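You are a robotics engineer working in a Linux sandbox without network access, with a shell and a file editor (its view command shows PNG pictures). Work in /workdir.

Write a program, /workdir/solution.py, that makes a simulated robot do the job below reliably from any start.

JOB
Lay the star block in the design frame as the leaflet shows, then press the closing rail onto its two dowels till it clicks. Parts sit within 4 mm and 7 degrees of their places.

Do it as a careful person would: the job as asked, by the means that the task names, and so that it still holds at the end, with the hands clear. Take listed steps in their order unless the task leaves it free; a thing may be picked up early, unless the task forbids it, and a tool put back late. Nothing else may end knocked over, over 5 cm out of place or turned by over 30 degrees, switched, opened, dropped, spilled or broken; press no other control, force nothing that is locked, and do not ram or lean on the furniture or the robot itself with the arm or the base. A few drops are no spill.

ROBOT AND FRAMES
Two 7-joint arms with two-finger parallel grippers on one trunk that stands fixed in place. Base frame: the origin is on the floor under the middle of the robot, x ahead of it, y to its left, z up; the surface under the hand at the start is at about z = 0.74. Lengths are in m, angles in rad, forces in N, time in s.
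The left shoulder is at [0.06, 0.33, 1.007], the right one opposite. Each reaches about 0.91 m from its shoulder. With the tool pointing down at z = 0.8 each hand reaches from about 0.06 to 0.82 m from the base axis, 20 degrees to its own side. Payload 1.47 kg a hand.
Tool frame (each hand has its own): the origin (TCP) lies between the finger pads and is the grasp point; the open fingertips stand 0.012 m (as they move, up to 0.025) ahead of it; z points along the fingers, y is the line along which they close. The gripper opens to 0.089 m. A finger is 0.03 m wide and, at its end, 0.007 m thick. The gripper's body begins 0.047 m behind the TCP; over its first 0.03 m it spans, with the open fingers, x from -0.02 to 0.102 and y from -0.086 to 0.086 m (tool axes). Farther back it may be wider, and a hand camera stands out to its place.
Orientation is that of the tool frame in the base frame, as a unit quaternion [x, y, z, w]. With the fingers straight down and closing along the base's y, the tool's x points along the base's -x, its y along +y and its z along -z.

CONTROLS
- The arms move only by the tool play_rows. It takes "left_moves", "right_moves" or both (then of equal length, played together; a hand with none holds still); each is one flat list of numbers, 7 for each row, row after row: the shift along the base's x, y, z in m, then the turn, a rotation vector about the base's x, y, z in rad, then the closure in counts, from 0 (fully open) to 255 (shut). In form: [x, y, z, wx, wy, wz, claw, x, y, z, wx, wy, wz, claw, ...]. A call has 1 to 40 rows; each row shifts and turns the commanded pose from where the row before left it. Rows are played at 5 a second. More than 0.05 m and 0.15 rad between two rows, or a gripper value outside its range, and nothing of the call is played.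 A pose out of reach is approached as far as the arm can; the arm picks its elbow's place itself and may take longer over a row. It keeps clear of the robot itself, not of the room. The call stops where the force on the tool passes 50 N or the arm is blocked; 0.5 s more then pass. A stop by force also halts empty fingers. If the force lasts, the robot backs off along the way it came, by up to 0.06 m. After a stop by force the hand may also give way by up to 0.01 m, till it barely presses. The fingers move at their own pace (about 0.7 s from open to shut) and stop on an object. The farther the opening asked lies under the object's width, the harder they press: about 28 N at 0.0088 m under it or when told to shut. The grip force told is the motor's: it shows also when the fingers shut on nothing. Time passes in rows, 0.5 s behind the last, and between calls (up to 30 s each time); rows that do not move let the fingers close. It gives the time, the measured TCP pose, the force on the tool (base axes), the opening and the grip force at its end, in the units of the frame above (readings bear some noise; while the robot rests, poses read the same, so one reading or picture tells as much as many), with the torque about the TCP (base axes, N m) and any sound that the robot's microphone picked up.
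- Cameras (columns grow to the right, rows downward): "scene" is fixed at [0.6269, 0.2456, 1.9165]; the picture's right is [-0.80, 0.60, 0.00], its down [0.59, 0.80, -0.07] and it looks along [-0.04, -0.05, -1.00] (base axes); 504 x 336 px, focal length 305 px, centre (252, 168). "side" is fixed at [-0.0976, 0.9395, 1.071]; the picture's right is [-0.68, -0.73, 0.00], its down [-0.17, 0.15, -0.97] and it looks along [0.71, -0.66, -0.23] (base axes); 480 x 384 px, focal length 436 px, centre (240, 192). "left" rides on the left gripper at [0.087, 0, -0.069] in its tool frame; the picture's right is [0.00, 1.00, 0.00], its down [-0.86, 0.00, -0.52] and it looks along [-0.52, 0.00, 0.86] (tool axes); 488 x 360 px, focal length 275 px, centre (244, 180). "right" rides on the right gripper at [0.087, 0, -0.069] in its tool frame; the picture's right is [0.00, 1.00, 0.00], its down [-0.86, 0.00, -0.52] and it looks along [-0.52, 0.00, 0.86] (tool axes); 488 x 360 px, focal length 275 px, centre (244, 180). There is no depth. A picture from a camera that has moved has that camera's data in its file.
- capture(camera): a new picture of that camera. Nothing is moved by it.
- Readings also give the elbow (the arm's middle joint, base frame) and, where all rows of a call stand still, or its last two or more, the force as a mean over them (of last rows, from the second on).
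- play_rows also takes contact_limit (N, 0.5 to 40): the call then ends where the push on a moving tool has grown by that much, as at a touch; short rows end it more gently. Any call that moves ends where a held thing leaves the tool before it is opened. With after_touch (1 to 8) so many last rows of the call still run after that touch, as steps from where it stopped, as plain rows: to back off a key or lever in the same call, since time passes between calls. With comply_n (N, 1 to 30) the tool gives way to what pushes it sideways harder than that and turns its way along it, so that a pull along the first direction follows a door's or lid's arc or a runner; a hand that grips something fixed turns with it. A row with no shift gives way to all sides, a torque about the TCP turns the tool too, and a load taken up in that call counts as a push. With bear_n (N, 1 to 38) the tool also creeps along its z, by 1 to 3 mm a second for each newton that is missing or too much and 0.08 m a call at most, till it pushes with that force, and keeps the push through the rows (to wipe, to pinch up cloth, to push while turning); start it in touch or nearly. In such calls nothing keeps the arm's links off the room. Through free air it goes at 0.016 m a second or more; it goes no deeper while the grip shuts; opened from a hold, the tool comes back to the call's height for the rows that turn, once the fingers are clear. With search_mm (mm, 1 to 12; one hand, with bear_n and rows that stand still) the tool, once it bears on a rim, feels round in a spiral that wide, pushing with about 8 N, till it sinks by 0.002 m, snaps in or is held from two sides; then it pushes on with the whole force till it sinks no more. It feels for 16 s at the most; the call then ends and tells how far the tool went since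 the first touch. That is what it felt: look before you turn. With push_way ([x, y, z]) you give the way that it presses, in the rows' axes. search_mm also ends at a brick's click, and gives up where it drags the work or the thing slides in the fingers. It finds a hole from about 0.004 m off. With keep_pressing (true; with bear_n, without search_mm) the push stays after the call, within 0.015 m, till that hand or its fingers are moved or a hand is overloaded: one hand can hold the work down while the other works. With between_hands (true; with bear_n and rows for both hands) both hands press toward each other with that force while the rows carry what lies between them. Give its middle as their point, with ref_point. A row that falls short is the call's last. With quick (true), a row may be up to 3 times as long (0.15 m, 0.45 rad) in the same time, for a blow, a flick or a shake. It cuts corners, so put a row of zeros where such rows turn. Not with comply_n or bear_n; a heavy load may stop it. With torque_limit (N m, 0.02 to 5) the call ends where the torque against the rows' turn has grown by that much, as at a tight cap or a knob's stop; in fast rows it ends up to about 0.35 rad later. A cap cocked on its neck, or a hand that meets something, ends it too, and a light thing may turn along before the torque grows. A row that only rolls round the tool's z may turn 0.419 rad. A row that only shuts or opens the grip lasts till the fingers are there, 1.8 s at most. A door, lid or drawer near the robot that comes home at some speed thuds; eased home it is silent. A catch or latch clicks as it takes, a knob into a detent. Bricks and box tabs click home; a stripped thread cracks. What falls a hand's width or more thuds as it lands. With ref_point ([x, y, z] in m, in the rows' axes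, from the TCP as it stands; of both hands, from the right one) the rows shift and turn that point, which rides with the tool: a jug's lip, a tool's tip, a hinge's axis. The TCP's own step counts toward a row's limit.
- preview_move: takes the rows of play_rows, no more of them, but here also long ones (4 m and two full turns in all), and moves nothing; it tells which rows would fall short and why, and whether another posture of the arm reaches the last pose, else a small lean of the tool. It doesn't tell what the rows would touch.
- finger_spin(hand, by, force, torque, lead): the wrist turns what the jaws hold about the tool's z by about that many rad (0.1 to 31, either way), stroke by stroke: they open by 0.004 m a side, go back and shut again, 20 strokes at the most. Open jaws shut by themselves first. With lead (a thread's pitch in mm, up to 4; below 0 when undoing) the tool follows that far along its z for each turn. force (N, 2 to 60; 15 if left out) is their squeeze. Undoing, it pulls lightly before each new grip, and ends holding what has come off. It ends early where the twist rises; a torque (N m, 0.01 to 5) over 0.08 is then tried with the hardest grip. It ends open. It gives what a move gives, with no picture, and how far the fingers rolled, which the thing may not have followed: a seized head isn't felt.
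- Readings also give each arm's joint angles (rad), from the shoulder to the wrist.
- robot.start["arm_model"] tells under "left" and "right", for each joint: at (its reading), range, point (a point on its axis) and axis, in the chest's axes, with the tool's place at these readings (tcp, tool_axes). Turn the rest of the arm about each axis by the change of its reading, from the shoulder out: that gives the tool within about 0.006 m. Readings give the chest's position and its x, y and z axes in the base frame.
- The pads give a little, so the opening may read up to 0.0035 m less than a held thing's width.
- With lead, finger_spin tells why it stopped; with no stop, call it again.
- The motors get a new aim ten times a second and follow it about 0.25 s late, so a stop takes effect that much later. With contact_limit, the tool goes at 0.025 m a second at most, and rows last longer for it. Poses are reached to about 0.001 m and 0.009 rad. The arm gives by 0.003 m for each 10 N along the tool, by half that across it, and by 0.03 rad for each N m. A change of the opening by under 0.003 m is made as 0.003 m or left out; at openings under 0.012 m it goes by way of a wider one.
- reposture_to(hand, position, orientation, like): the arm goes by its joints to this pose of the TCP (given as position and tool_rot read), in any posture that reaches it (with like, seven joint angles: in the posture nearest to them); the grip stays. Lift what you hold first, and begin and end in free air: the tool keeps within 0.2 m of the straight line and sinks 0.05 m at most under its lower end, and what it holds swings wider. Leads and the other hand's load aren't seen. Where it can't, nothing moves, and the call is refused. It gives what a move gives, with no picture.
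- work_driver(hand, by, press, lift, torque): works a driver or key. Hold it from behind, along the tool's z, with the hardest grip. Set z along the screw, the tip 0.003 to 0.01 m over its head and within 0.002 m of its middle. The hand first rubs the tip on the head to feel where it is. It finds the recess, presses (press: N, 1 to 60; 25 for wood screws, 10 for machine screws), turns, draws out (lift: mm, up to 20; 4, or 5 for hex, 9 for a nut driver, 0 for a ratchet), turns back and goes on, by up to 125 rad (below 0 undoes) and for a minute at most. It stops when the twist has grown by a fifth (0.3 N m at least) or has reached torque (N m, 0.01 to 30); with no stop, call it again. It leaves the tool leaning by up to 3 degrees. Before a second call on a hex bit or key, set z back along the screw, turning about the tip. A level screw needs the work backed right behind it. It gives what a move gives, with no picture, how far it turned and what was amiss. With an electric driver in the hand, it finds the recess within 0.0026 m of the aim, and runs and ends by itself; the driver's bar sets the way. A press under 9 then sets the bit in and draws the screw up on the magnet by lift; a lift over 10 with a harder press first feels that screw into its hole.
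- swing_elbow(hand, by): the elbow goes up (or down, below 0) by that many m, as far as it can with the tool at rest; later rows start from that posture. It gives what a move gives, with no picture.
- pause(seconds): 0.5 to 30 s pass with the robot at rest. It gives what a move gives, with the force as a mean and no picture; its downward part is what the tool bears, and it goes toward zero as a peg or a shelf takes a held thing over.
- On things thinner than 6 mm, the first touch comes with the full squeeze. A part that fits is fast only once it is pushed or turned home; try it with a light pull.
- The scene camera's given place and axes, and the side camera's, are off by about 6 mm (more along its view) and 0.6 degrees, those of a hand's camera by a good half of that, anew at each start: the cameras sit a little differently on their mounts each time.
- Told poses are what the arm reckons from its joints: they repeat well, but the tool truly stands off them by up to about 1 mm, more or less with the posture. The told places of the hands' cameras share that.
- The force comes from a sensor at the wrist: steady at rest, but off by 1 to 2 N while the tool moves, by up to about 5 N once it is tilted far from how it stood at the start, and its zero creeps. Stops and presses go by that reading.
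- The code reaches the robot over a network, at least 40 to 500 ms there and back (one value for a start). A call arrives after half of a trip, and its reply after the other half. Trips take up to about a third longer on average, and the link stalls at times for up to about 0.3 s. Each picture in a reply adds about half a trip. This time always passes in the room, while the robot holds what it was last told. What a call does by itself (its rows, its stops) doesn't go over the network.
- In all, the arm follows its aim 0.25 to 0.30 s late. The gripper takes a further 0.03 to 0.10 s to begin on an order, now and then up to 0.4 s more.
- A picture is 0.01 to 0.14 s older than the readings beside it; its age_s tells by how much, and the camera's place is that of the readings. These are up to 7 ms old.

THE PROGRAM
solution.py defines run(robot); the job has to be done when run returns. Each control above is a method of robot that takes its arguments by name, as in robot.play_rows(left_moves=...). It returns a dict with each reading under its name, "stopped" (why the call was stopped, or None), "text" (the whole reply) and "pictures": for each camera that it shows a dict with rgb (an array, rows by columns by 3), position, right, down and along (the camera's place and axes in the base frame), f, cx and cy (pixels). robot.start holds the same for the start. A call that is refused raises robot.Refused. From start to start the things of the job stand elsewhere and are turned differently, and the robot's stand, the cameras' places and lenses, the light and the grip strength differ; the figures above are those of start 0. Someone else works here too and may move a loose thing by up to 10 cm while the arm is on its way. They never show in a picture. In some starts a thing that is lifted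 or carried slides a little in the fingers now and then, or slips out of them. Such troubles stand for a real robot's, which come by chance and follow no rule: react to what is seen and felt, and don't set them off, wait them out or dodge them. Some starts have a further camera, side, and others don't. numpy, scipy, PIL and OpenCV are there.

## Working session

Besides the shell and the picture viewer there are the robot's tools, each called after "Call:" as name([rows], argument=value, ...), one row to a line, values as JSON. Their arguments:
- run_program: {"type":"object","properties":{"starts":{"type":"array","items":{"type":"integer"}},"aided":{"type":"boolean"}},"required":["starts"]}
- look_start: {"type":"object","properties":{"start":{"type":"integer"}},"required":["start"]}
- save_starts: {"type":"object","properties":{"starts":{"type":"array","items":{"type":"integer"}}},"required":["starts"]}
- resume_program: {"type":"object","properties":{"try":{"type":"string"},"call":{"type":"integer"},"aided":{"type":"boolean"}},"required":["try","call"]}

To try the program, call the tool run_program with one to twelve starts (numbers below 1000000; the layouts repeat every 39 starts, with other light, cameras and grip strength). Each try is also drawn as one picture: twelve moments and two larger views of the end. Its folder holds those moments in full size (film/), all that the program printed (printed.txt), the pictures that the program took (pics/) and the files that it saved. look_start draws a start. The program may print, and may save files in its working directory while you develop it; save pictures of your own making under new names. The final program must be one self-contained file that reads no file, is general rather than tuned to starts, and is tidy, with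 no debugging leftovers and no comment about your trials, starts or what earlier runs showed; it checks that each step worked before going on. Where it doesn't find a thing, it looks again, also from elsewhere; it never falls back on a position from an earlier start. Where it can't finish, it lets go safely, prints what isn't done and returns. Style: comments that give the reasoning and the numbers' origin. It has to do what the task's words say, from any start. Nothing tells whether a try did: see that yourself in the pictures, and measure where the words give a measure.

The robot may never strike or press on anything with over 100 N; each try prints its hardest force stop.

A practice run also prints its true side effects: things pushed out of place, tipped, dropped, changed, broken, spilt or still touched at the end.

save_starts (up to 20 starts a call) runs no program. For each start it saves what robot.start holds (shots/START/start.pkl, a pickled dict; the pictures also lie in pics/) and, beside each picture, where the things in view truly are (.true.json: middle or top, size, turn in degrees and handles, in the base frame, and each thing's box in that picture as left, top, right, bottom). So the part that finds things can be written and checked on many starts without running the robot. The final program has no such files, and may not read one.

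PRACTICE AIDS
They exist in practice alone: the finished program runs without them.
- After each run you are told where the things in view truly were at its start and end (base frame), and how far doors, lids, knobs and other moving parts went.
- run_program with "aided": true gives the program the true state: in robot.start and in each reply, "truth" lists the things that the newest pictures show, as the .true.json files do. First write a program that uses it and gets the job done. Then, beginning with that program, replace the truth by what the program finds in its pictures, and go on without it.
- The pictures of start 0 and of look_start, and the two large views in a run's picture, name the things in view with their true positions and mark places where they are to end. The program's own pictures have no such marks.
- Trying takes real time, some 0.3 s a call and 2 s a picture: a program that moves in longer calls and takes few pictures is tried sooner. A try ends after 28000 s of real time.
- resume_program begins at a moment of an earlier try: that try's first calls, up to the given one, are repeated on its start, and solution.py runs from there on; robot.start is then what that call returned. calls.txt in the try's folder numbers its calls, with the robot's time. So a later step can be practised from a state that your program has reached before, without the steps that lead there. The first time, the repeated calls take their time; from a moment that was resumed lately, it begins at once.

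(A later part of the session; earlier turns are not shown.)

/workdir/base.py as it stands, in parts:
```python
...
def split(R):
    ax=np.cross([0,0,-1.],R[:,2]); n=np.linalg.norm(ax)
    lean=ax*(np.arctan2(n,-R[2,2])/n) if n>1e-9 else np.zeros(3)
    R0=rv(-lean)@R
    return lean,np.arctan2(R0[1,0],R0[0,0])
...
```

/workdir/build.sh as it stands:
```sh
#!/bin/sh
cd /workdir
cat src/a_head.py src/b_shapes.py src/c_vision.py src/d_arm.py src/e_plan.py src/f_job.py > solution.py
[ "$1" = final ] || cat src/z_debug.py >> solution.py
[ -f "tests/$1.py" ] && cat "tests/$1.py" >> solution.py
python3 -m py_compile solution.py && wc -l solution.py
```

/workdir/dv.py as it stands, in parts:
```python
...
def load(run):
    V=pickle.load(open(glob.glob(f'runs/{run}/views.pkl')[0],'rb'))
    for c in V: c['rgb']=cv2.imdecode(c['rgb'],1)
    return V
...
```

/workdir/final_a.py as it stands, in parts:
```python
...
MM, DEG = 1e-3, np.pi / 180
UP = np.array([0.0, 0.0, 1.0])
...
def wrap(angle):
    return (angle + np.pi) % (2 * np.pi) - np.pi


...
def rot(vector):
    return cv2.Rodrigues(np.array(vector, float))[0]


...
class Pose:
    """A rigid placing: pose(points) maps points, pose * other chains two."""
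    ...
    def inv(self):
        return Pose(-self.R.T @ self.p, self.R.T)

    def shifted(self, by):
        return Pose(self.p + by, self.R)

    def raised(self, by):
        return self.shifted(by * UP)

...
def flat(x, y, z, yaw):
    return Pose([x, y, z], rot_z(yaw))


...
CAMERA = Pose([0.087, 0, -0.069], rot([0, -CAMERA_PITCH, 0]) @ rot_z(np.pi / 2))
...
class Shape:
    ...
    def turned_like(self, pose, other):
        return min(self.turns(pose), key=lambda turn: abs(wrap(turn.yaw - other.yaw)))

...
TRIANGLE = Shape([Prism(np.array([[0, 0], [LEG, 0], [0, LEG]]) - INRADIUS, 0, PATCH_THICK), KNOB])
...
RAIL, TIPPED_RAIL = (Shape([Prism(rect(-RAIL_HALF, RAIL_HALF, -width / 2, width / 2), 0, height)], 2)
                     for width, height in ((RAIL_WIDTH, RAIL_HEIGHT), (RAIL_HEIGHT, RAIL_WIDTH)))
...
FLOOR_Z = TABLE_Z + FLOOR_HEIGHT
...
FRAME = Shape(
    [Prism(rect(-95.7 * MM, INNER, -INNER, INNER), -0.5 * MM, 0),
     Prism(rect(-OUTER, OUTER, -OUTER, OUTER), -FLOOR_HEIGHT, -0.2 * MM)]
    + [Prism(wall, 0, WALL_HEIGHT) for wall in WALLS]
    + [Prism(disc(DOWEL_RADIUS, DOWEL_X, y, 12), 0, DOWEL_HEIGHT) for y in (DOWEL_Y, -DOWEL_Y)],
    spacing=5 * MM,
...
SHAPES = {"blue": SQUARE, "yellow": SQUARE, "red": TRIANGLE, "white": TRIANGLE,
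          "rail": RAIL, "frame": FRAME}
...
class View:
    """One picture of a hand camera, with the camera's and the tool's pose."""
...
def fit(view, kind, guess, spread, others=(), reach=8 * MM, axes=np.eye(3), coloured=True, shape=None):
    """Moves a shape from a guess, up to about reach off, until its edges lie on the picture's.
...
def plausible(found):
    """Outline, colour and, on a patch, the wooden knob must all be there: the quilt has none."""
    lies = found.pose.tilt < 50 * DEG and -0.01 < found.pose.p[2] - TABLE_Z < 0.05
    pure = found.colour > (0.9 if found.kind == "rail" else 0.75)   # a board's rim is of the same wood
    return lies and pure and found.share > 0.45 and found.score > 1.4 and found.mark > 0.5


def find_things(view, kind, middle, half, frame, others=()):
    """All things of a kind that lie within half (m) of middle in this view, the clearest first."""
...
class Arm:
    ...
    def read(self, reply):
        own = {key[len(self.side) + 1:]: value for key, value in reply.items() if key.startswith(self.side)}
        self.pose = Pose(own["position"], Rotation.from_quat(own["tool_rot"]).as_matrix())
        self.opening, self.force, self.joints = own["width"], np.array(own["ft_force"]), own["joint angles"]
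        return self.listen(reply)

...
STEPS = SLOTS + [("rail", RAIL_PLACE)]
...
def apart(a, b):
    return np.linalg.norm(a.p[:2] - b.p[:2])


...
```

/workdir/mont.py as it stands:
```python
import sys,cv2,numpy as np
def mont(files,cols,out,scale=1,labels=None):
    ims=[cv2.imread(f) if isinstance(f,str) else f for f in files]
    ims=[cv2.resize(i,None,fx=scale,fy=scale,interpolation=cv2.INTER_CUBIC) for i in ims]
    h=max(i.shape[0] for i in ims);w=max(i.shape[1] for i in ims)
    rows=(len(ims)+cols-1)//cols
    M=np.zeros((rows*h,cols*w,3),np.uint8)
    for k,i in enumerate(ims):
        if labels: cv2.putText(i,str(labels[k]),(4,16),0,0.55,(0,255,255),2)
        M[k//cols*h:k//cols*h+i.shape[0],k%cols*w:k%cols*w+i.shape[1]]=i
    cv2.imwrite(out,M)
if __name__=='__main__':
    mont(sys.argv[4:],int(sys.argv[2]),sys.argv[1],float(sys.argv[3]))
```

```bash
cd /workdir; cat > chk.py <<'E'
# measures pasted true end poses: "start | kind x y z yaw ; ..." in mm and degrees
exec(open('dv.py').read())
K=dict(f='frame',y='yellow',b='blue',r='red',w='white',l='rail')
for line in open(sys.argv[1]):
    name,rest=line.split('|');T=[(K[p.split()[0]],*map(float,p.split()[1:])) for p in rest.split(';')]
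    F=flat(T[0][1]*MM,T[0][2]*MM,0,(T[0][4]+90)*DEG);out={}
    for k,x,y,z,a in T[1:]:
        Q=F.inv()*flat(x*MM,y*MM,0,(a+(180 if k=='rail' else 0))*DEG);sh=SHAPES[k]
        if k=='rail': Q=F.inv()*flat(x*MM,y*MM,0,a*DEG)
        if sh is TRIANGLE: Q=Q.shifted(Q.R@[-.0122,-.0122,0])
        i=min((i for i in range(14) if STEPS[i][0]==k),key=lambda i:apart(Q,STEPS[i][1]));S=STEPS[i][1]
        Q=sh.turned_like(Q,S);m=np.r_[sh.outline.mean(0),0]
        out[i]=(np.linalg.norm((Q(m)-S(m))[:2])/MM,abs(wrap(Q.yaw-S.yaw))/DEG,z)
    A=np.array([out[i] for i in sorted(out)])
    print(name,len(out),'worst shift %.1f mm, turn %.0f deg, patch z %d-%d, rail z %d shift %.1f'%(A[:,0].max(),A[:,1].max(),A[:13,2].min(),A[:13,2].max(),A[13,2],A[13,0]))
E
cat > e35.txt <<'E'
1170|f 597 210 755 -92;y 598 210 770 -92;b 538 276 771 -2;r 601 272 771 88;w 599 275 771 -92;b 663 271 770 88;r 660 206 771 -2;w 596 145 771 89;b 532 148 771 178;r 593 147 771 -92;w 662 209 771 178;b 658 143 771 -2;r 536 214 771 178;w 533 211 771 -2;l 491 214 767 -92
1171|f 572 166 755 -91;y 573 165 770 -91;b 508 103 771 89;r 574 229 771 89;w 573 231 771 -91;b 636 229 771 179;r 635 164 771 -1;w 573 101 771 89;b 635 101 771 89;r 571 103 771 -91;w 637 166 771 179;b 510 230 771 -1;r 512 168 771 180;w 508 164 771 -1;l 466 167 767 89
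1172|f 607 19 755 -90;y 608 19 771 -90;b 545 -46 771 -180;r 546 20 771 -179;w 543 17 771 0;b 671 -45 770 -89;r 669 18 771 0;w 609 -47 771 90;b 545 82 771 90;r 607 -44 771 -90;w 607 83 771 -90;b 671 83 770 91;r 610 81 771 90;w 673 22 771 -179;l 501 19 767 -90
1173|f 642 69 755 -92;y 643 69 771 -92;b 582 135 771 -92;r 646 131 771 88;w 707 68 771 179;b 578 6 770 88;r 639 6 771 -92;w 641 4 771 88;b 708 131 770 88;r 705 64 771 -1;w 579 69 771 -1;b 704 2 770 179;r 581 72 771 178;w 644 134 771 -92;l 536 72 767 88
1174|f 577 152 755 -90;y 577 153 771 -90;b 514 215 771 -180;r 577 89 771 -90;w 575 218 771 -90;b 515 88 770 0;r 639 151 771 0;w 641 153 771 180;b 640 217 771 0;r 578 214 771 90;w 579 87 771 90;b 640 89 770 -90;r 515 153 771 -179;w 513 149 771 0;l 471 152 767 90
1175|f 626 55 755 -93;y 626 55 770 -93;b 693 115 770 87;r 622 -8 771 -93;w 629 120 771 -94;b 560 -5 770 86;r 565 60 771 177;w 624 -10 771 88;b 686 -13 770 -93;r 688 50 771 -4;w 691 52 771 176;b 567 123 771 -3;r 632 118 771 87;w 562 56 771 -4;l 520 61 767 -93
1176|f 581 32 755 -95;y 582 31 770 -96;b 638 -38 771 175;r 643 24 771 -6;w 577 -34 771 85;b 525 101 771 -6;r 574 -31 771 -95;w 517 35 771 -6;b 512 -26 770 175;r 521 38 771 175;w 646 27 771 175;b 650 89 770 174;r 589 94 771 85;w 587 96 771 -95;l 476 42 767 -95
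1177|f 585 16 755 -95;y 587 15 770 -94;b 529 85 771 -95;r 580 -46 771 -95;w 521 19 771 -5;b 643 -54 771 -5;r 593 77 771 85;w 582 -50 771 85;b 518 -44 771 -95;r 648 9 771 -5;w 590 79 771 -95;b 654 74 770 -95;r 526 22 771 176;w 650 11 771 175;l 480 24 767 -95
1178|f 576 121 755 -92;y 577 120 771 -92;b 516 187 771 -92;r 515 124 771 179;w 577 186 771 -92;b 642 182 771 -2;r 573 58 771 -92;w 576 55 771 88;b 637 54 771 178;r 639 117 771 -2;w 641 119 771 178;b 511 59 771 88;r 580 184 771 87;w 512 121 771 -2;l 470 125 767 88
1179|f 577 10 755 -87;y 578 10 771 -88;b 637 77 770 -177;r 579 -53 771 -88;w 582 -56 771 93;b 517 -58 771 93;r 576 71 771 93;w 513 4 771 2;b 644 -51 770 92;r 639 11 771 2;w 573 74 771 -87;b 511 71 771 3;r 516 7 771 -177;w 641 14 771 -177;l 471 4 767 -87
1180|f 535 73 755 -88;y 536 73 770 -88;b 601 11 771 2;r 598 73 771 2;w 533 138 771 -88;b 476 6 771 2;r 474 71 771 -178;w 472 69 771 1;b 472 135 771 2;r 537 10 771 -87;w 600 76 771 -178;b 597 139 771 -89;r 535 135 771 92;w 540 7 771 92;l 430 69 767 92
1181|f 540 11 755 -92;y 540 11 771 177;b 606 73 770 88;r 603 7 771 -3;w 541 77 771 -92;b 475 -50 771 178;r 545 74 771 87;w 476 12 771 -3;b 601 -55 771 178;r 536 -51 771 -92;w 605 9 771 177;b 480 78 771 178;r 479 14 771 178;w 539 -54 771 88;l 434 16 767 88
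E
python3 chk.py e35.txt; ls runs/035_start1178/pics | wc -l; grep -c . runs/035_start1178/calls.txt
```

```text
1170 14 worst shift 2.4 mm, turn 1 deg, patch z 770-771, rail z 767 shift 0.5
1171 14 worst shift 2.5 mm, turn 1 deg, patch z 770-771, rail z 767 shift 0.9
1172 14 worst shift 2.6 mm, turn 1 deg, patch z 770-771, rail z 767 shift 0.3
1173 14 worst shift 2.4 mm, turn 1 deg, patch z 770-771, rail z 767 shift 0.8
1174 14 worst shift 2.1 mm, turn 1 deg, patch z 770-771, rail z 767 shift 0.3
1175 14 worst shift 1.8 mm, turn 1 deg, patch z 770-771, rail z 767 shift 0.6
1176 14 worst shift 2.4 mm, turn 1 deg, patch z 770-771, rail z 767 shift 0.8
1177 14 worst shift 3.2 mm, turn 1 deg, patch z 770-771, rail z 767 shift 1.2
1178 14 worst shift 2.0 mm, turn 1 deg, patch z 771-771, rail z 767 shift 0.5
1179 14 worst shift 2.1 mm, turn 1 deg, patch z 770-771, rail z 767 shift 0.6
1180 14 worst shift 2.9 mm, turn 1 deg, patch z 770-771, rail z 767 shift 0.7
1181 14 worst shift 1.8 mm, turn 1 deg, patch z 770-771, rail z 767 shift 1.4
264
380
```

View /workdir/runs/035_start1178/film.png

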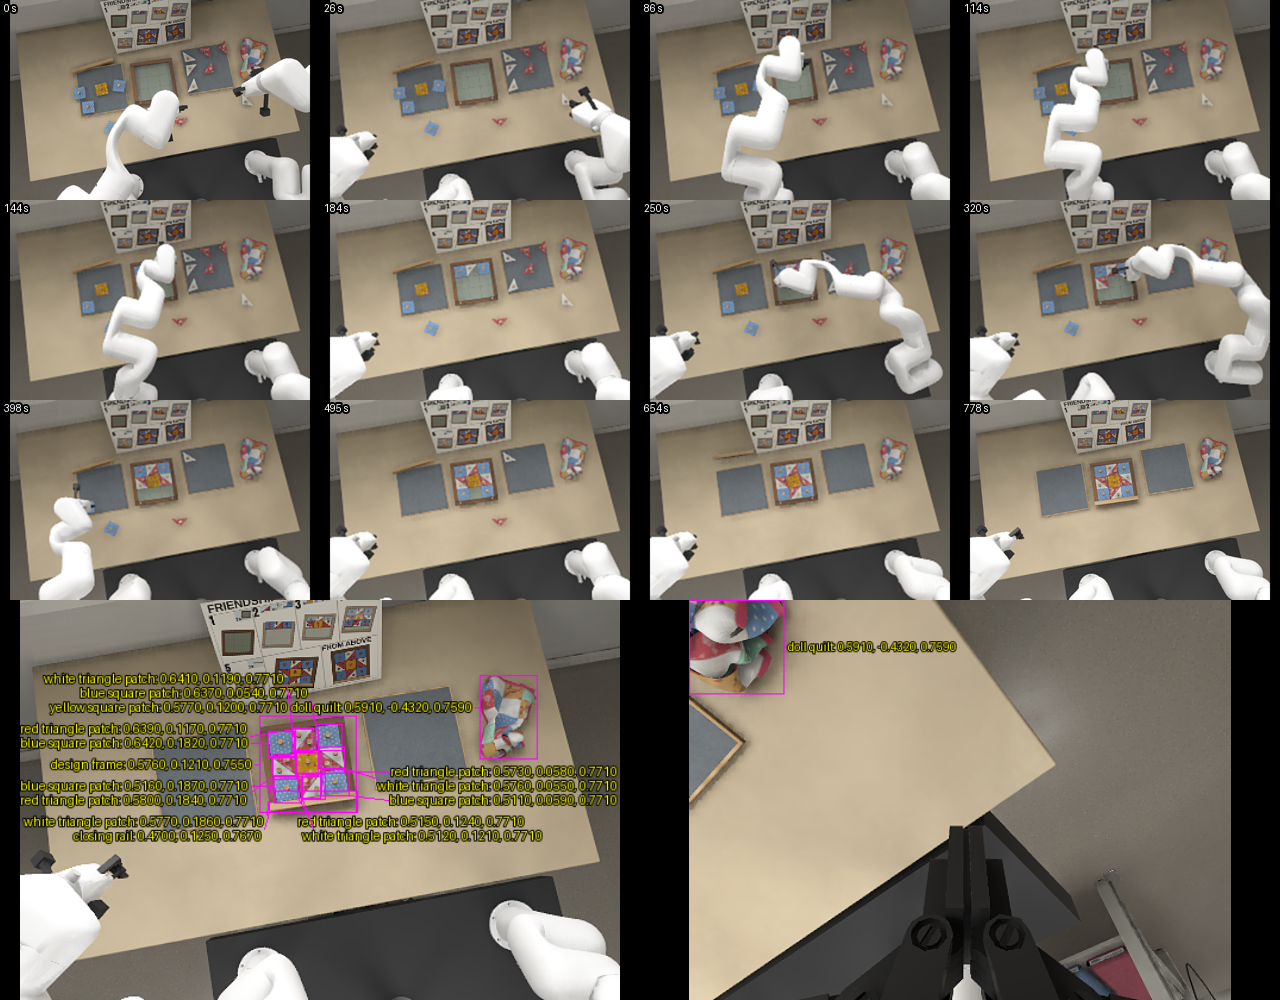

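```bash
cd /workdir; cat > chk2.py <<'E'
exec(open('dv.py').read())
K=dict(f='frame',y='yellow',b='blue',r='red',w='white',l='rail');ALL=[]
for line in [l for f in sys.argv[1:] for l in open(f)]:
    name,rest=line.split('|');T=[(K[p.split()[0]],*map(float,p.split()[1:])) for p in rest.split(';')]
    F=flat(T[0][1]*MM,T[0][2]*MM,0,(T[0][4]+90)*DEG);out={}
    for k,x,y,z,a in T[1:]:
        Q=F.inv()*flat(x*MM,y*MM,0,a*DEG);sh=SHAPES[k]
        if sh is TRIANGLE: Q=Q.shifted(Q.R@[-.0122,-.0122,0])
        i=min((i for i in range(14) if STEPS[i][0]==k),key=lambda i:apart(Q,STEPS[i][1]));S=STEPS[i][1]
        Q=sh.turned_like(Q,S);m=np.r_[sh.outline.mean(0),0]
        out[i]=(Q(m)-S(m))[:2]/MM
    ALL.append([out[i] for i in range(14)])
A=np.array(ALL);np.set_printoptions(precision=1)
print([s[0][0] for s in STEPS])
for n,f in(('mean',np.mean),('std',np.std),('min',np.min),('max',np.max)):
    print(n,'x',f(A[...,0],0));print(n,'y',f(A[...,1],0))
print(np.linalg.norm(A,axis=2).max(0))
E
python3 chk2.py e35.txt; cat shots/0/pics/*scene*.true.json | head -c 1500; ls shots/0 shots/0/pics | head -20
```

```text
['b', 'b', 'w', 'r', 'r', 'w', 'w', 'r', 'y', 'b', 'b', 'r', 'w', 'r']
mean x [ 0.1 -0.   0.4  0.   1.1  0.4  1.   0.2  0.9  1.4  1.1  1.7  0.6 -0.2]
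mean y [ 0.2 -0.7  0.  -0.8 -0.4  0.3 -1.  -0.3 -0.2  0.3 -0.8  0.1 -1.2 -0. ]
std x [0.4 0.4 0.5 0.6 0.6 0.7 0.5 0.7 0.6 0.6 0.7 0.6 0.4 0.4]
std y [0.6 0.5 0.8 0.6 0.7 0.8 0.6 0.4 0.6 0.6 0.7 0.5 0.6 0.7]
min x [-0.7 -0.7 -0.5 -0.9 -0.  -1.1  0.3 -0.9  0.   0.5 -0.1  0.5  0.2 -0.5]
min y [-0.8 -1.2 -0.8 -2.  -1.7 -1.3 -1.6 -0.7 -1.  -0.7 -2.  -0.8 -2.2 -1.2]
max x [0.7 0.7 1.3 0.7 2.1 1.3 1.8 1.4 2.1 2.8 2.3 3.2 1.8 0.6]
max y [ 1.4  0.6  2.2  0.   0.6  1.5 -0.3  0.6  1.   1.3  0.4  0.9 -0.1  1.3]
[1.5 1.4 2.6 2.1 2.2 1.8 2.4 1.4 2.2 2.9 2.9 3.2 2.3 1.4]
{"time_s": 0.0, "things": [{"name": "design frame", "centre": [0.597, 0.209, 0.755], "size": [0.232, 0.232, 0.031], "yaw": -92.0, "tilt": 0, "foot_top_z": [0.74, 0.771], "box": [209, 136, 293, 220]}, {"name": "yellow square patch", "centre": [0.639, 0.514, 0.759], "size": [0.062, 0.062, 0.023], "yaw": -86.0, "tilt": 0, "foot_top_z": [0.748, 0.771], "box": [279, 237, 302, 260]}, {"name": "blue square patch", "centre": [0.453, 0.424, 0.751], "size": [0.062, 0.062, 0.023], "yaw": -15.0, "tilt": 0, "foot_top_z": [0.74, 0.763], "box": [304, 189, 325, 210]}, {"name": "red triangle patch", "centre": [0.428, 0.02, 0.752], "size": [0.06, 0.06, 0.023], "yaw": 134.0, "tilt": 0, "foot_top_z": [0.74, 0.763], "box": [248, 105, 263, 122]}, {"name": "white triangle patch", "centre": [0.558, -0.087, 0.759], "size": [0.06, 0.06, 0.023], "yaw": -94.0, "tilt": 0, "foot_top_z": [0.748, 0.771], "box": [211, 100, 224, 121]}, {"name": "blue square patch", "centre": [0.639, 0.612, 0.759], "size": [0.062, 0.062, 0.023], "yaw": 90.0, "tilt": 0, "foot_top_z": [0.748, 0.771], "box": [295, 258, 318, 282]}, {"name": "red triangle patch", "centre": [0.641, -0.091, 0.759], "size": [0.06, 0.06, 0.023], "yaw": 2.0, "tilt": 0, "foot_top_z": [0.748, 0.771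], "box": [185, 112, 207, 124]}, {"name": "white triangle patch", "centre": [0.484, -0.231, 0.751], "size": [0.06, 0.06, 0.023], "yaw": 126.0, "tilt": 22, "foot_top_z": [0.725, 0.777], "box": [198, 62, 212, 81]}, {"name": "blue square patch", "centre": [0.347, 0shots/0:
pics
start.pkl

shots/0/pics:
000_left.json
000_left.png
000_left.true.json
000_right.json
000_right.png
000_right.true.json
000_scene.json
000_scene.png
000_scene.true.json
000_side.json
000_side.png
000_side.true.json
```

```bash
cd /workdir; ./build.sh
```

```text
1754 solution.py
```

Call:
run_program(starts=[1178,1179,1180], aided=true)

```text
start 1178: the program ran to its end; ended at 618 s after 325 calls; force stops 0; side effects: none; picture: runs/036_start1178/film.png
truly, at the start (base frame, m): design frame middle [0.576, 0.121, 0.755], turned -92.0 degrees; yellow square patch middle [0.586, 0.405, 0.759], turned -87.0 degrees; blue square patch middle [0.503, 0.488, 0.759], turned -93.0 degrees; red triangle patch middle [0.355, 0.021, 0.752], turned -53.0 degrees; white triangle patch middle [0.521, -0.073, 0.759], turned 10.0 degrees; blue square patch middle [0.588, 0.309, 0.759], turned -18.0 degrees; red triangle patch middle [0.599, -0.182, 0.759], turned 2.0 degrees; white triangle patch middle [0.39, -0.361, 0.752], turned -106.0 degrees; blue square patch middle [0.586, 0.525, 0.759], turned -180.0 degrees; red triangle patch middle [0.697, -0.307, 0.759], turned -138.0 degrees; white triangle patch middle [0.603, -0.096, 0.759], turned 177.0 degrees; blue square patch middle [0.369, 0.385, 0.751], turned 142.0 degrees; red triangle patch middle [0.685, -0.183, 0.759], turned 87.0 degrees; white triangle patch middle [0.683, -0.097, 0.759], turned -88.0 degrees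; closing rail middle [0.723, 0.432, 0.754], turned -82.0 degrees; star block triangle parts board middle [0.6, -0.18, 0.744], turned -91.0 degrees
truly, at the end (base frame, m): design frame middle [0.573, 0.121, 0.755], turned -92.0 degrees; yellow square patch middle [0.574, 0.121, 0.77], turned -93.0 degrees; blue square patch middle [0.513, 0.188, 0.771], turned -92.0 degrees; red triangle patch middle [0.635, 0.117, 0.771], turned -3.0 degrees; white triangle patch middle [0.575, 0.186, 0.771], turned -92.0 degrees; blue square patch middle [0.639, 0.182, 0.771], turned -2.0 degrees; red triangle patch middle [0.512, 0.125, 0.771], turned 177.0 degrees; white triangle patch middle [0.573, 0.055, 0.771], turned 88.0 degrees; blue square patch middle [0.634, 0.054, 0.77], turned 178.0 degrees; red triangle patch middle [0.57, 0.058, 0.771], turned -92.0 degrees; white triangle patch middle [0.638, 0.12, 0.771], turned 178.0 degrees; blue square patch middle [0.508, 0.059, 0.77], turned 88.0 degrees; red triangle patch middle [0.577, 0.184, 0.771], turned 88.0 degrees; white triangle patch middle [0.51, 0.12, 0.771], turned -2.0 degrees; closing rail middle [0.467, 0.125, 0.767], turned 88.0 degrees; doll quilt middle [0.591, -0.432, 0.759], its own corners [[0.567, -0.474, 0.741], [0.502, -0.421, 0.741], [0.723, -0.432, 0.741], [0.675, -0.547, 0.741]], 26% lying open
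Looking again: the rail does not go onto its dowels.
Done: the star block is laid and the rail has clicked home.
t 618.3 views 109

start 1179: the program ran to its end; ended at 542 s after 305 calls; force stops 0; side effects: none; picture: runs/036_start1179/film.png
truly, at the start (base frame, m): design frame middle [0.577, 0.01, 0.755], turned -87.0 degrees; yellow square patch middle [0.548, 0.329, 0.759], turned -91.0 degrees; blue square patch middle [0.427, 0.462, 0.759], turned -165.0 degrees; red triangle patch middle [0.378, -0.174, 0.752], turned -167.0 degrees; white triangle patch middle [0.431, -0.271, 0.756], turned 22.0 degrees; blue square patch middle [0.416, 0.325, 0.759], turned 143.0 degrees; red triangle patch middle [0.594, -0.265, 0.759], turned 3.0 degrees; white triangle patch middle [0.457, -0.377, 0.759], turned 93.0 degrees; blue square patch middle [0.488, 0.22, 0.759], turned 152.0 degrees; red triangle patch middle [0.594, -0.345, 0.759], turned -92.0 degrees; white triangle patch middle [0.597, -0.179, 0.759], turned 178.0 degrees; blue square patch middle [0.695, 0.399, 0.758], turned 78.0 degrees; red triangle patch middle [0.7, -0.364, 0.759], turned -157.0 degrees; white triangle patch middle [0.694, -0.202, 0.759], turned 166.0 degrees; closing rail middle [0.632, 0.418, 0.756], turned 85.0 degrees; star block square parts board middle [0.548, 0.329, 0.744], turned -94.0 degrees
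truly, at the end (base frame, m): design frame middle [0.577, 0.01, 0.755], turned -87.0 degrees; yellow square patch middle [0.578, 0.009, 0.77], turned -87.0 degrees; blue square patch middle [0.637, 0.077, 0.771], turned -177.0 degrees; red triangle patch middle [0.58, -0.054, 0.771], turned -87.0 degrees; white triangle patch middle [0.513, 0.005, 0.771], turned 3.0 degrees; blue square patch middle [0.517, -0.058, 0.771], turned 93.0 degrees; red triangle patch middle [0.576, 0.072, 0.771], turned 93.0 degrees; white triangle patch middle [0.582, -0.056, 0.771], turned 93.0 degrees; blue square patch middle [0.644, -0.051, 0.77], turned 92.0 degrees; red triangle patch middle [0.639, 0.01, 0.771], turned 3.0 degrees; white triangle patch middle [0.572, 0.074, 0.771], turned -87.0 degrees; blue square patch middle [0.511, 0.071, 0.771], turned 3.0 degrees; red triangle patch middle [0.517, 0.006, 0.771], turned -177.0 degrees; white triangle patch middle [0.642, 0.015, 0.771], turned -177.0 degrees; closing rail middle [0.471, 0.004, 0.767], turned -87.0 degrees; doll quilt middle [0.591, -0.532, 0.759], its own corners [[0.567, -0.574, 0.741], [0.502, -0.521, 0.741], [0.723, -0.532, 0.741], [0.675, -0.647, 0.741]], 26% lying open
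Done: the star block is laid and the rail has clicked home.
t 541.7 views 104

start 1180: the program ran to its end; ended at 626 s after 319 calls; force stops 0; side effects: none; picture: runs/036_start1180/film.png
truly, at the start (base frame, m): design frame middle [0.535, 0.073, 0.755], turned -88.0 degrees; yellow square patch middle [0.586, 0.355, 0.759], turned -87.0 degrees; blue square patch middle [0.516, 0.504, 0.757], turned 68.0 degrees; red triangle patch middle [0.494, -0.152, 0.759], turned -83.0 degrees; white triangle patch middle [0.332, -0.123, 0.752], turned 16.0 degrees; blue square patch middle [0.27, 0.239, 0.751], turned 36.0 degrees; red triangle patch middle [0.585, -0.23, 0.759], turned 8.0 degrees; white triangle patch middle [0.512, -0.32, 0.759], turned 97.0 degrees; blue square patch middle [0.633, 0.545, 0.751], turned 15.0 degrees; red triangle patch middle [0.592, -0.31, 0.759], turned -87.0 degrees; white triangle patch middle [0.579, -0.144, 0.759], turned -177.0 degrees; blue square patch middle [0.586, 0.272, 0.759], turned -92.0 degrees; red triangle patch middle [0.702, -0.271, 0.759], turned 116.0 degrees; white triangle patch middle [0.659, -0.137, 0.759], turned -82.0 degrees; closing rail middle [0.676, 0.355, 0.756], turned -90.0 degrees; star block triangle parts board middle [0.586, -0.228, 0.744], turned -85.0 degrees
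truly, at the end (base frame, m): design frame middle [0.535, 0.073, 0.755], turned -88.0 degrees; yellow square patch middle [0.536, 0.073, 0.771], turned -88.0 degrees; blue square patch middle [0.602, 0.011, 0.771], turned 2.0 degrees; red triangle patch middle [0.537, 0.01, 0.771], turned -88.0 degrees; white triangle patch middle [0.533, 0.138, 0.771], turned -88.0 degrees; blue square patch middle [0.476, 0.006, 0.771], turned 2.0 degrees; red triangle patch middle [0.474, 0.071, 0.771], turned -178.0 degrees; white triangle patch middle [0.471, 0.069, 0.771], turned 2.0 degrees; blue square patch middle [0.471, 0.134, 0.771], turned 2.0 degrees; red triangle patch middle [0.599, 0.073, 0.771], turned 1.0 degrees; white triangle patch middle [0.601, 0.076, 0.771], turned -178.0 degrees; blue square patch middle [0.597, 0.139, 0.77], turned -88.0 degrees; red triangle patch middle [0.535, 0.135, 0.771], turned 94.0 degrees; white triangle patch middle [0.54, 0.007, 0.771], turned 92.0 degrees; closing rail middle [0.43, 0.069, 0.767], turned 92.0 degrees; doll quilt middle [0.591, -0.482, 0.759], its own corners [[0.567, -0.524, 0.741], [0.502, -0.471, 0.741], [0.723, -0.482, 0.741], [0.675, -0.597, 0.741]], 26% lying open
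Looking again: no blue part is to be seen within reach.
Done: the star block is laid and the rail has clicked home.
t 626.4 views 109
```

```bash
cd /workdir; ./build.sh final; cmp solution.py final_a.py; ls runs/035_start1178/pics | grep png | tail -45 | tr '\n' ' '; echo; cat runs/035_start1178/pics/$(ls runs/035_start1178/pics | grep json | tail -30 | head -1); echo; tail -125 runs/035_start1178/calls.txt | grep capture | cut -c1-60 | tr '\n' ';'; echo; grep -n "SURVEY\|SETBACK" runs/036_start1180/log.txt | cut -c1-160;  grep -n "SURVEY\|SETBACK" runs/036_start1178/log.txt | cut -c1-160
```

```text
1688 solution.py
285_left.png 288_right.png 290_right.png 294_left.png 297_right.png 299_right.png 303_right.png 306_right.png 308_right.png 313_right.png 315_right.png 317_right.png 321_right.png 323_right.png 326_right.png 331_right.png 334_left.png 336_left.png 339_left.png 341_left.png 343_left.png 346_right.png 348_right.png 352_left.png 354_left.png 356_left.png 359_left.png 361_left.png 363_left.png 365_left.png 367_left.png 371_right.png 373_right.png 376_left.png 379_left.png 381_left.png 386_left.png 392_left.png 394_left.png 396_left.png 401_left.png 403_left.png 405_left.png 411_left.png 425_left.png 
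{"position": [0.5068, 0.1802, 0.9631], "right": [0.9987, -0.0505, -0.0077], "down": [-0.0418, -0.8948, 0.4444], "along": [-0.0294, -0.4436, -0.8957], "f": 275.2, "cx": 244.0, "cy": 180.0, "age_s": 0.072}
256 499.4 s capture;259 510.9 s capture;261 513.7 s capture;265 520.9 s capture;267 526.0 s capture;269 528.0 s capture;274 536.3 s capture;276 539.4 s capture;278 541.7 s capture;282 548.0 s capture;284 551.9 s capture;286 553.8 s capture;291 562.3 s capture;294 570.8 s capture;296 578.0 s capture;298 583.1 s capture;300 586.3 s capture;302 589.4 s capture;305 595.5 s capture;307 598.7 s capture;310 624.1 s capture;312 629.1 s capture;314 631.4 s capture;317 635.1 s capture;319 639.2 s capture;321 644.3 s capture;323 647.5 s capture;325 650.5 s capture;328 656.8 s capture;330 660.0 s capture;333 684.6 s capture;335 692.7 s capture;337 695.6 s capture;342 705.6 s capture;348 722.7 s capture;350 725.5 s capture;352 728.0 s capture;356 734.8 s capture;358 736.9 s capture;360 738.6 s capture;366 748.8 s capture;379 771.5 s capture;
33:  27.6 SURVEY frame [537.6  72.7 759. ] y1.8 t0.0 leaflet [744.7  41.1 740. ] y1.8 t0.0 ybbbrrrwwrrww
394: 408.9 SETBACK no blue part is to be seen within reach
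418: 427.5 SURVEY frame [534.2  72.1 759.1] y2.5 t0.0 leaflet [748.6  43.5 740.1] y2.5 t0.0 brrw
33:  29.4 SURVEY frame [575.2 119.5 759. ] y-2.2 t0.0 leaflet [779.9  80.8 740. ] y0.8 t0.0 bybbbrrrwrrwww
552: 541.9 SETBACK the rail does not go onto its dowels
```

```bash
cd /workdir; cmp solution.py final_a.py && echo final; python3 - <<'E'
import cv2
from mont import mont
n='331_right 334_left 336_left 339_left 341_left 343_left 352_left 354_left 356_left 359_left 363_left 367_left'.split()
mont([cv2.imread(f'runs/035_start1178/pics/{k}.png') for k in n],4,'v/a.png',0.85,n)
E
```

```text
final
```

View /workdir/v/a.png

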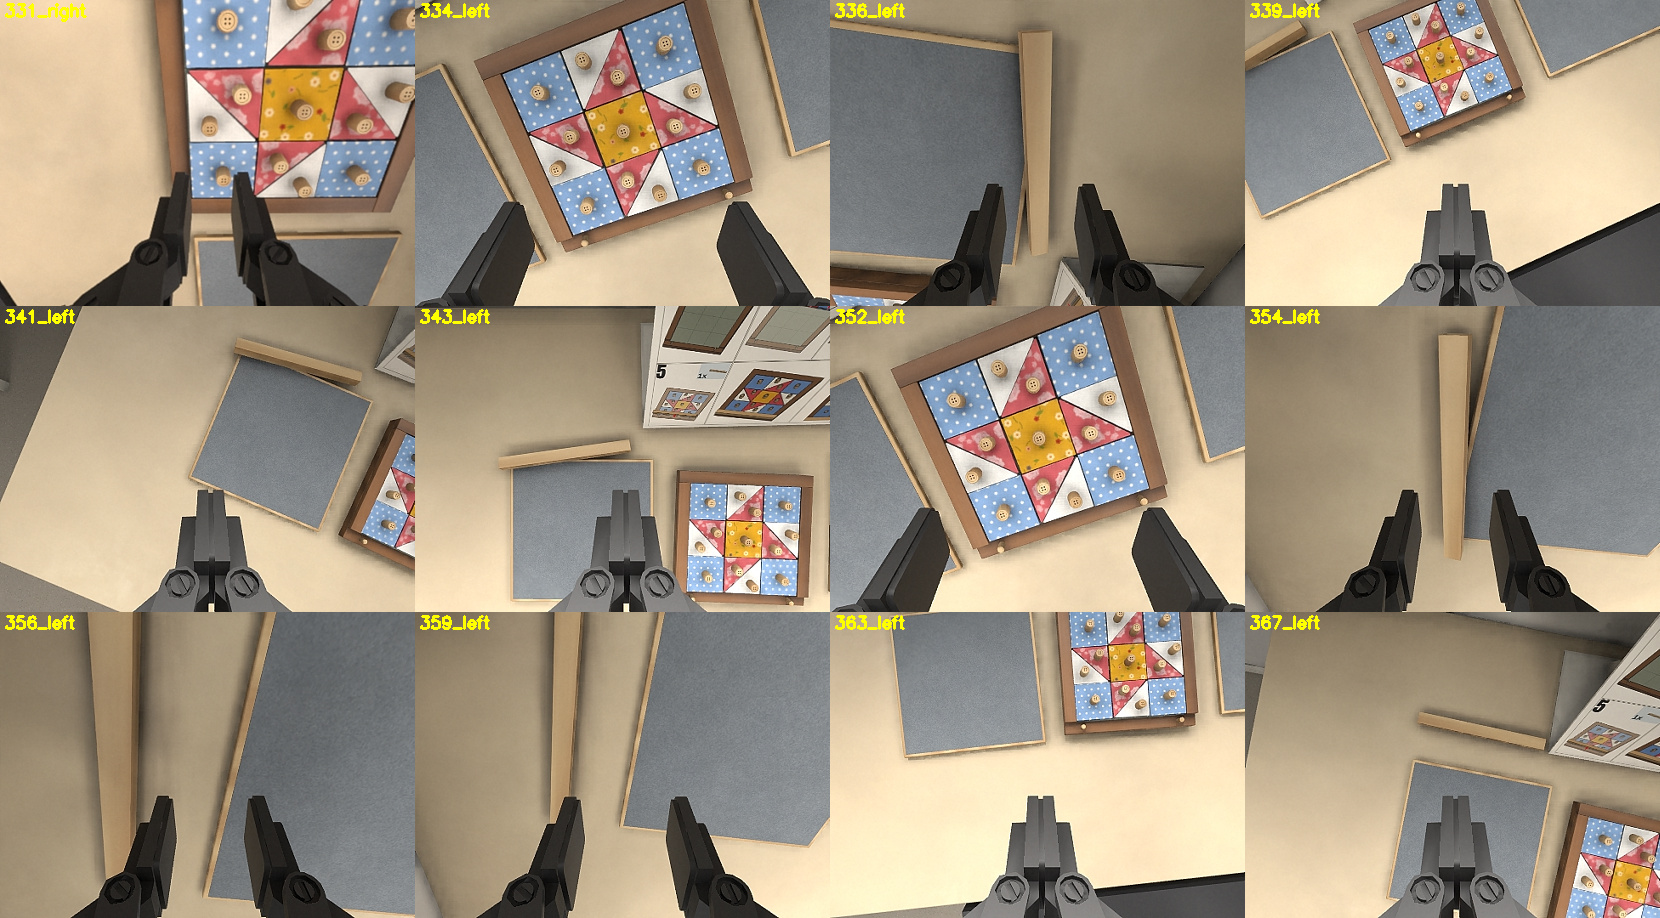

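```bash
cd /workdir; cat > z4.py <<'E'
exec(open('dv.py').read())
import json,os
def pic(run,name,opening,table=None):
    c=json.load(open(f'runs/{run}/pics/{name}.json'));c['rgb']=cv2.imread(f'runs/{run}/pics/{name}.png')[...,::-1]
    told=Pose(c['position'],np.array([c[k] for k in('right','down','along')]).T)
    return c,told
run='035_start1178'
V=load('036_start1178');c0=[c for c in V if c['side']=='left'][-1]
F=flat(.576,.121,FLOOR_Z,-2*DEG)
for name in ('336_left','354_left','341_left','343_left'):
    c,told=pic(run,name,0)
    v=View(c,told*CAMERA.inv(),Pose(*c0['mount']),.036 if name in('336_left','354_left') else 0,c0['table'])
    print(name,find_things(v,'rail',np.array([.723,.432,.75]),.14,F,[(FRAME,F.raised(-MM))]))
    g=flat(.723,.432,.746,-82*DEG)
    for shape,roll in ((RAIL,0),(TIPPED_RAIL,0),(RAIL,-25),(RAIL,25),(RAIL,45)):
        turn=Pose(shape.top/2*UP)*Pose(R=rot([roll*DEG,0,0]))*Pose(-shape.top/2*UP)
        fs=[fit(v,'rail',g*turn,(30,30,4,0.1,3,30),[],r,g.R,c,shape) for r,c in ((8*MM,True),(3*MM,False))]
        f=max(fs,key=lambda f:f.score); f.pose=f.pose*turn.inv();print('   ',shape is RAIL,roll,f,plausible(f))
E
python3 z4.py; python3 - <<'E'
import json,glob
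for s in range(39):
    T=json.load(open(f'/workdir/shots/{s}/pics/000_scene.true.json'))['things']
    for t in T:
        if 'rail' in t['name'] and t['tilt']>2: print(s,t['centre'],t['yaw'],t['tilt'],t['foot_top_z'])
E
```

```text
336_left [rail [723.2 439.8 758. ] y98.4 t5.5 sup 0.72 out 0.83 col 0.96 mark 0.65 share 1.00 n 75]
    True 0 rail [725.2 433.1 744.6] y-81.6 t1.5 sup 0.83 out 0.67 col 0.94 mark 1.00 share 1.00 n 70 True
    False 0 rail [724.2 434.8 752.8] y-81.9 t6.5 sup 0.60 out 0.54 col 0.96 mark 0.88 share 1.00 n 72 False
    True -25 rail [722.9 433.5 742.5] y-82.1 t1.0 sup 0.54 out 0.86 col 0.93 mark 0.80 share 1.00 n 100 False
    True 25 rail [723.7 432.7 739.6] y-81.8 t0.8 sup 0.51 out 0.90 col 0.98 mark 0.80 share 1.00 n 100 True
    True 45 rail [723.2 432.7 739. ] y-81.9 t2.2 sup 0.47 out 0.89 col 0.99 mark 0.90 share 1.00 n 100 False
354_left [rail [724.9 434.7 742.5] y98.3 t3.0 sup 0.89 out 0.74 col 0.94 mark 1.00 share 1.00 n 70]
    True 0 rail [724.  429.9 757. ] y-81.5 t2.1 sup 0.74 out 0.90 col 0.94 mark 0.80 share 1.00 n 75 True
    False 0 rail [725.  430.  758.7] y-81.4 t5.2 sup 0.68 out 0.63 col 0.95 mark 1.00 share 1.00 n 72 False
    True -25 rail [722.2 431.3 753.1] y-81.7 t0.5 sup 0.68 out 0.66 col 0.94 mark 1.00 share 1.00 n 105 False
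    True 25 rail [723.5 435.  736.2] y-81.8 t2.8 sup 0.67 out 0.84 col 0.97 mark 0.54 share 1.00 n 100 True
    True 45 rail [723.  435.2 732.1] y-81.7 t2.4 sup 0.61 out 0.86 col 0.99 mark 0.60 share 1.00 n 100 True
341_left [rail [723.8 432.6 745.1] y98.2 t1.9 sup 0.64 out 0.87 col 1.00 mark 1.00 share 1.00 n 100]
    True 0 rail [722.9 432.3 747.2] y-81.3 t3.4 sup 0.67 out 0.86 col 1.00 mark 1.00 share 1.00 n 100 True
    False 0 rail [720.1 437.5 749.7] y-82.0 t1.0 sup 0.70 out 0.78 col 0.99 mark 0.50 share 1.00 n 98 False
    True -25 rail [723.3 431.9 743.6] y-81.6 t0.7 sup 0.63 out 0.86 col 1.00 mark 1.00 share 1.00 n 100 True
    True 25 rail [724.4 433.4 746.3] y-80.3 t2.2 sup 0.57 out 0.69 col 1.00 mark 1.00 share 1.00 n 70 False
    True 45 rail [722.5 432.6 748.1] y-81.5 t3.4 sup 0.62 out 0.84 col 1.00 mark 1.00 share 1.00 n 83 True
343_left []
    True 0 rail [724.5 433.8 744.1] y-81.9 t2.0 sup 0.90 out 0.46 col 0.82 mark 1.00 share 1.00 n 70 False
    False 0 rail [723.3 433.  747.7] y-81.7 t1.8 sup 0.66 out 0.68 col 0.92 mark 1.00 share 1.00 n 68 False
    True -25 rail [721.3 433.  748.7] y-82.1 t0.1 sup 0.75 out 0.89 col 0.85 mark 0.90 share 1.00 n 100 False
    True 25 rail [722.7 433.6 744.2] y-81.9 t0.7 sup 0.67 out 0.66 col 0.95 mark 0.90 share 1.00 n 100 False
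    True 45 rail [722.2 434.2 742.6] y-81.8 t1.7 sup 0.55 out 0.67 col 0.97 mark 1.00 share 1.00 n 100 False
1 [0.74, 0.496, 0.754] -133.0 4 [0.74, 0.769]
8 [0.723, 0.432, 0.754] -82.0 14 [0.74, 0.769]
13 [0.727, 0.468, 0.756] -132.0 6 [0.74, 0.771]
22 [0.803, 0.308, 0.754] -7.0 3 [0.74, 0.768]
27 [0.802, 0.5, 0.753] -3.0 3 [0.74, 0.766]
29 [0.743, 0.429, 0.754] 155.0 3 [0.74, 0.769]
33 [0.804, 0.329, 0.754] 137.0 4 [0.74, 0.767]
35 [0.766, 0.486, 0.754] -25.0 3 [0.74, 0.767]
37 [0.403, 0.325, 0.753] 5.0 3 [0.74, 0.766]
38 [0.826, 0.429, 0.754] -13.0 3 [0.74, 0.768]
```

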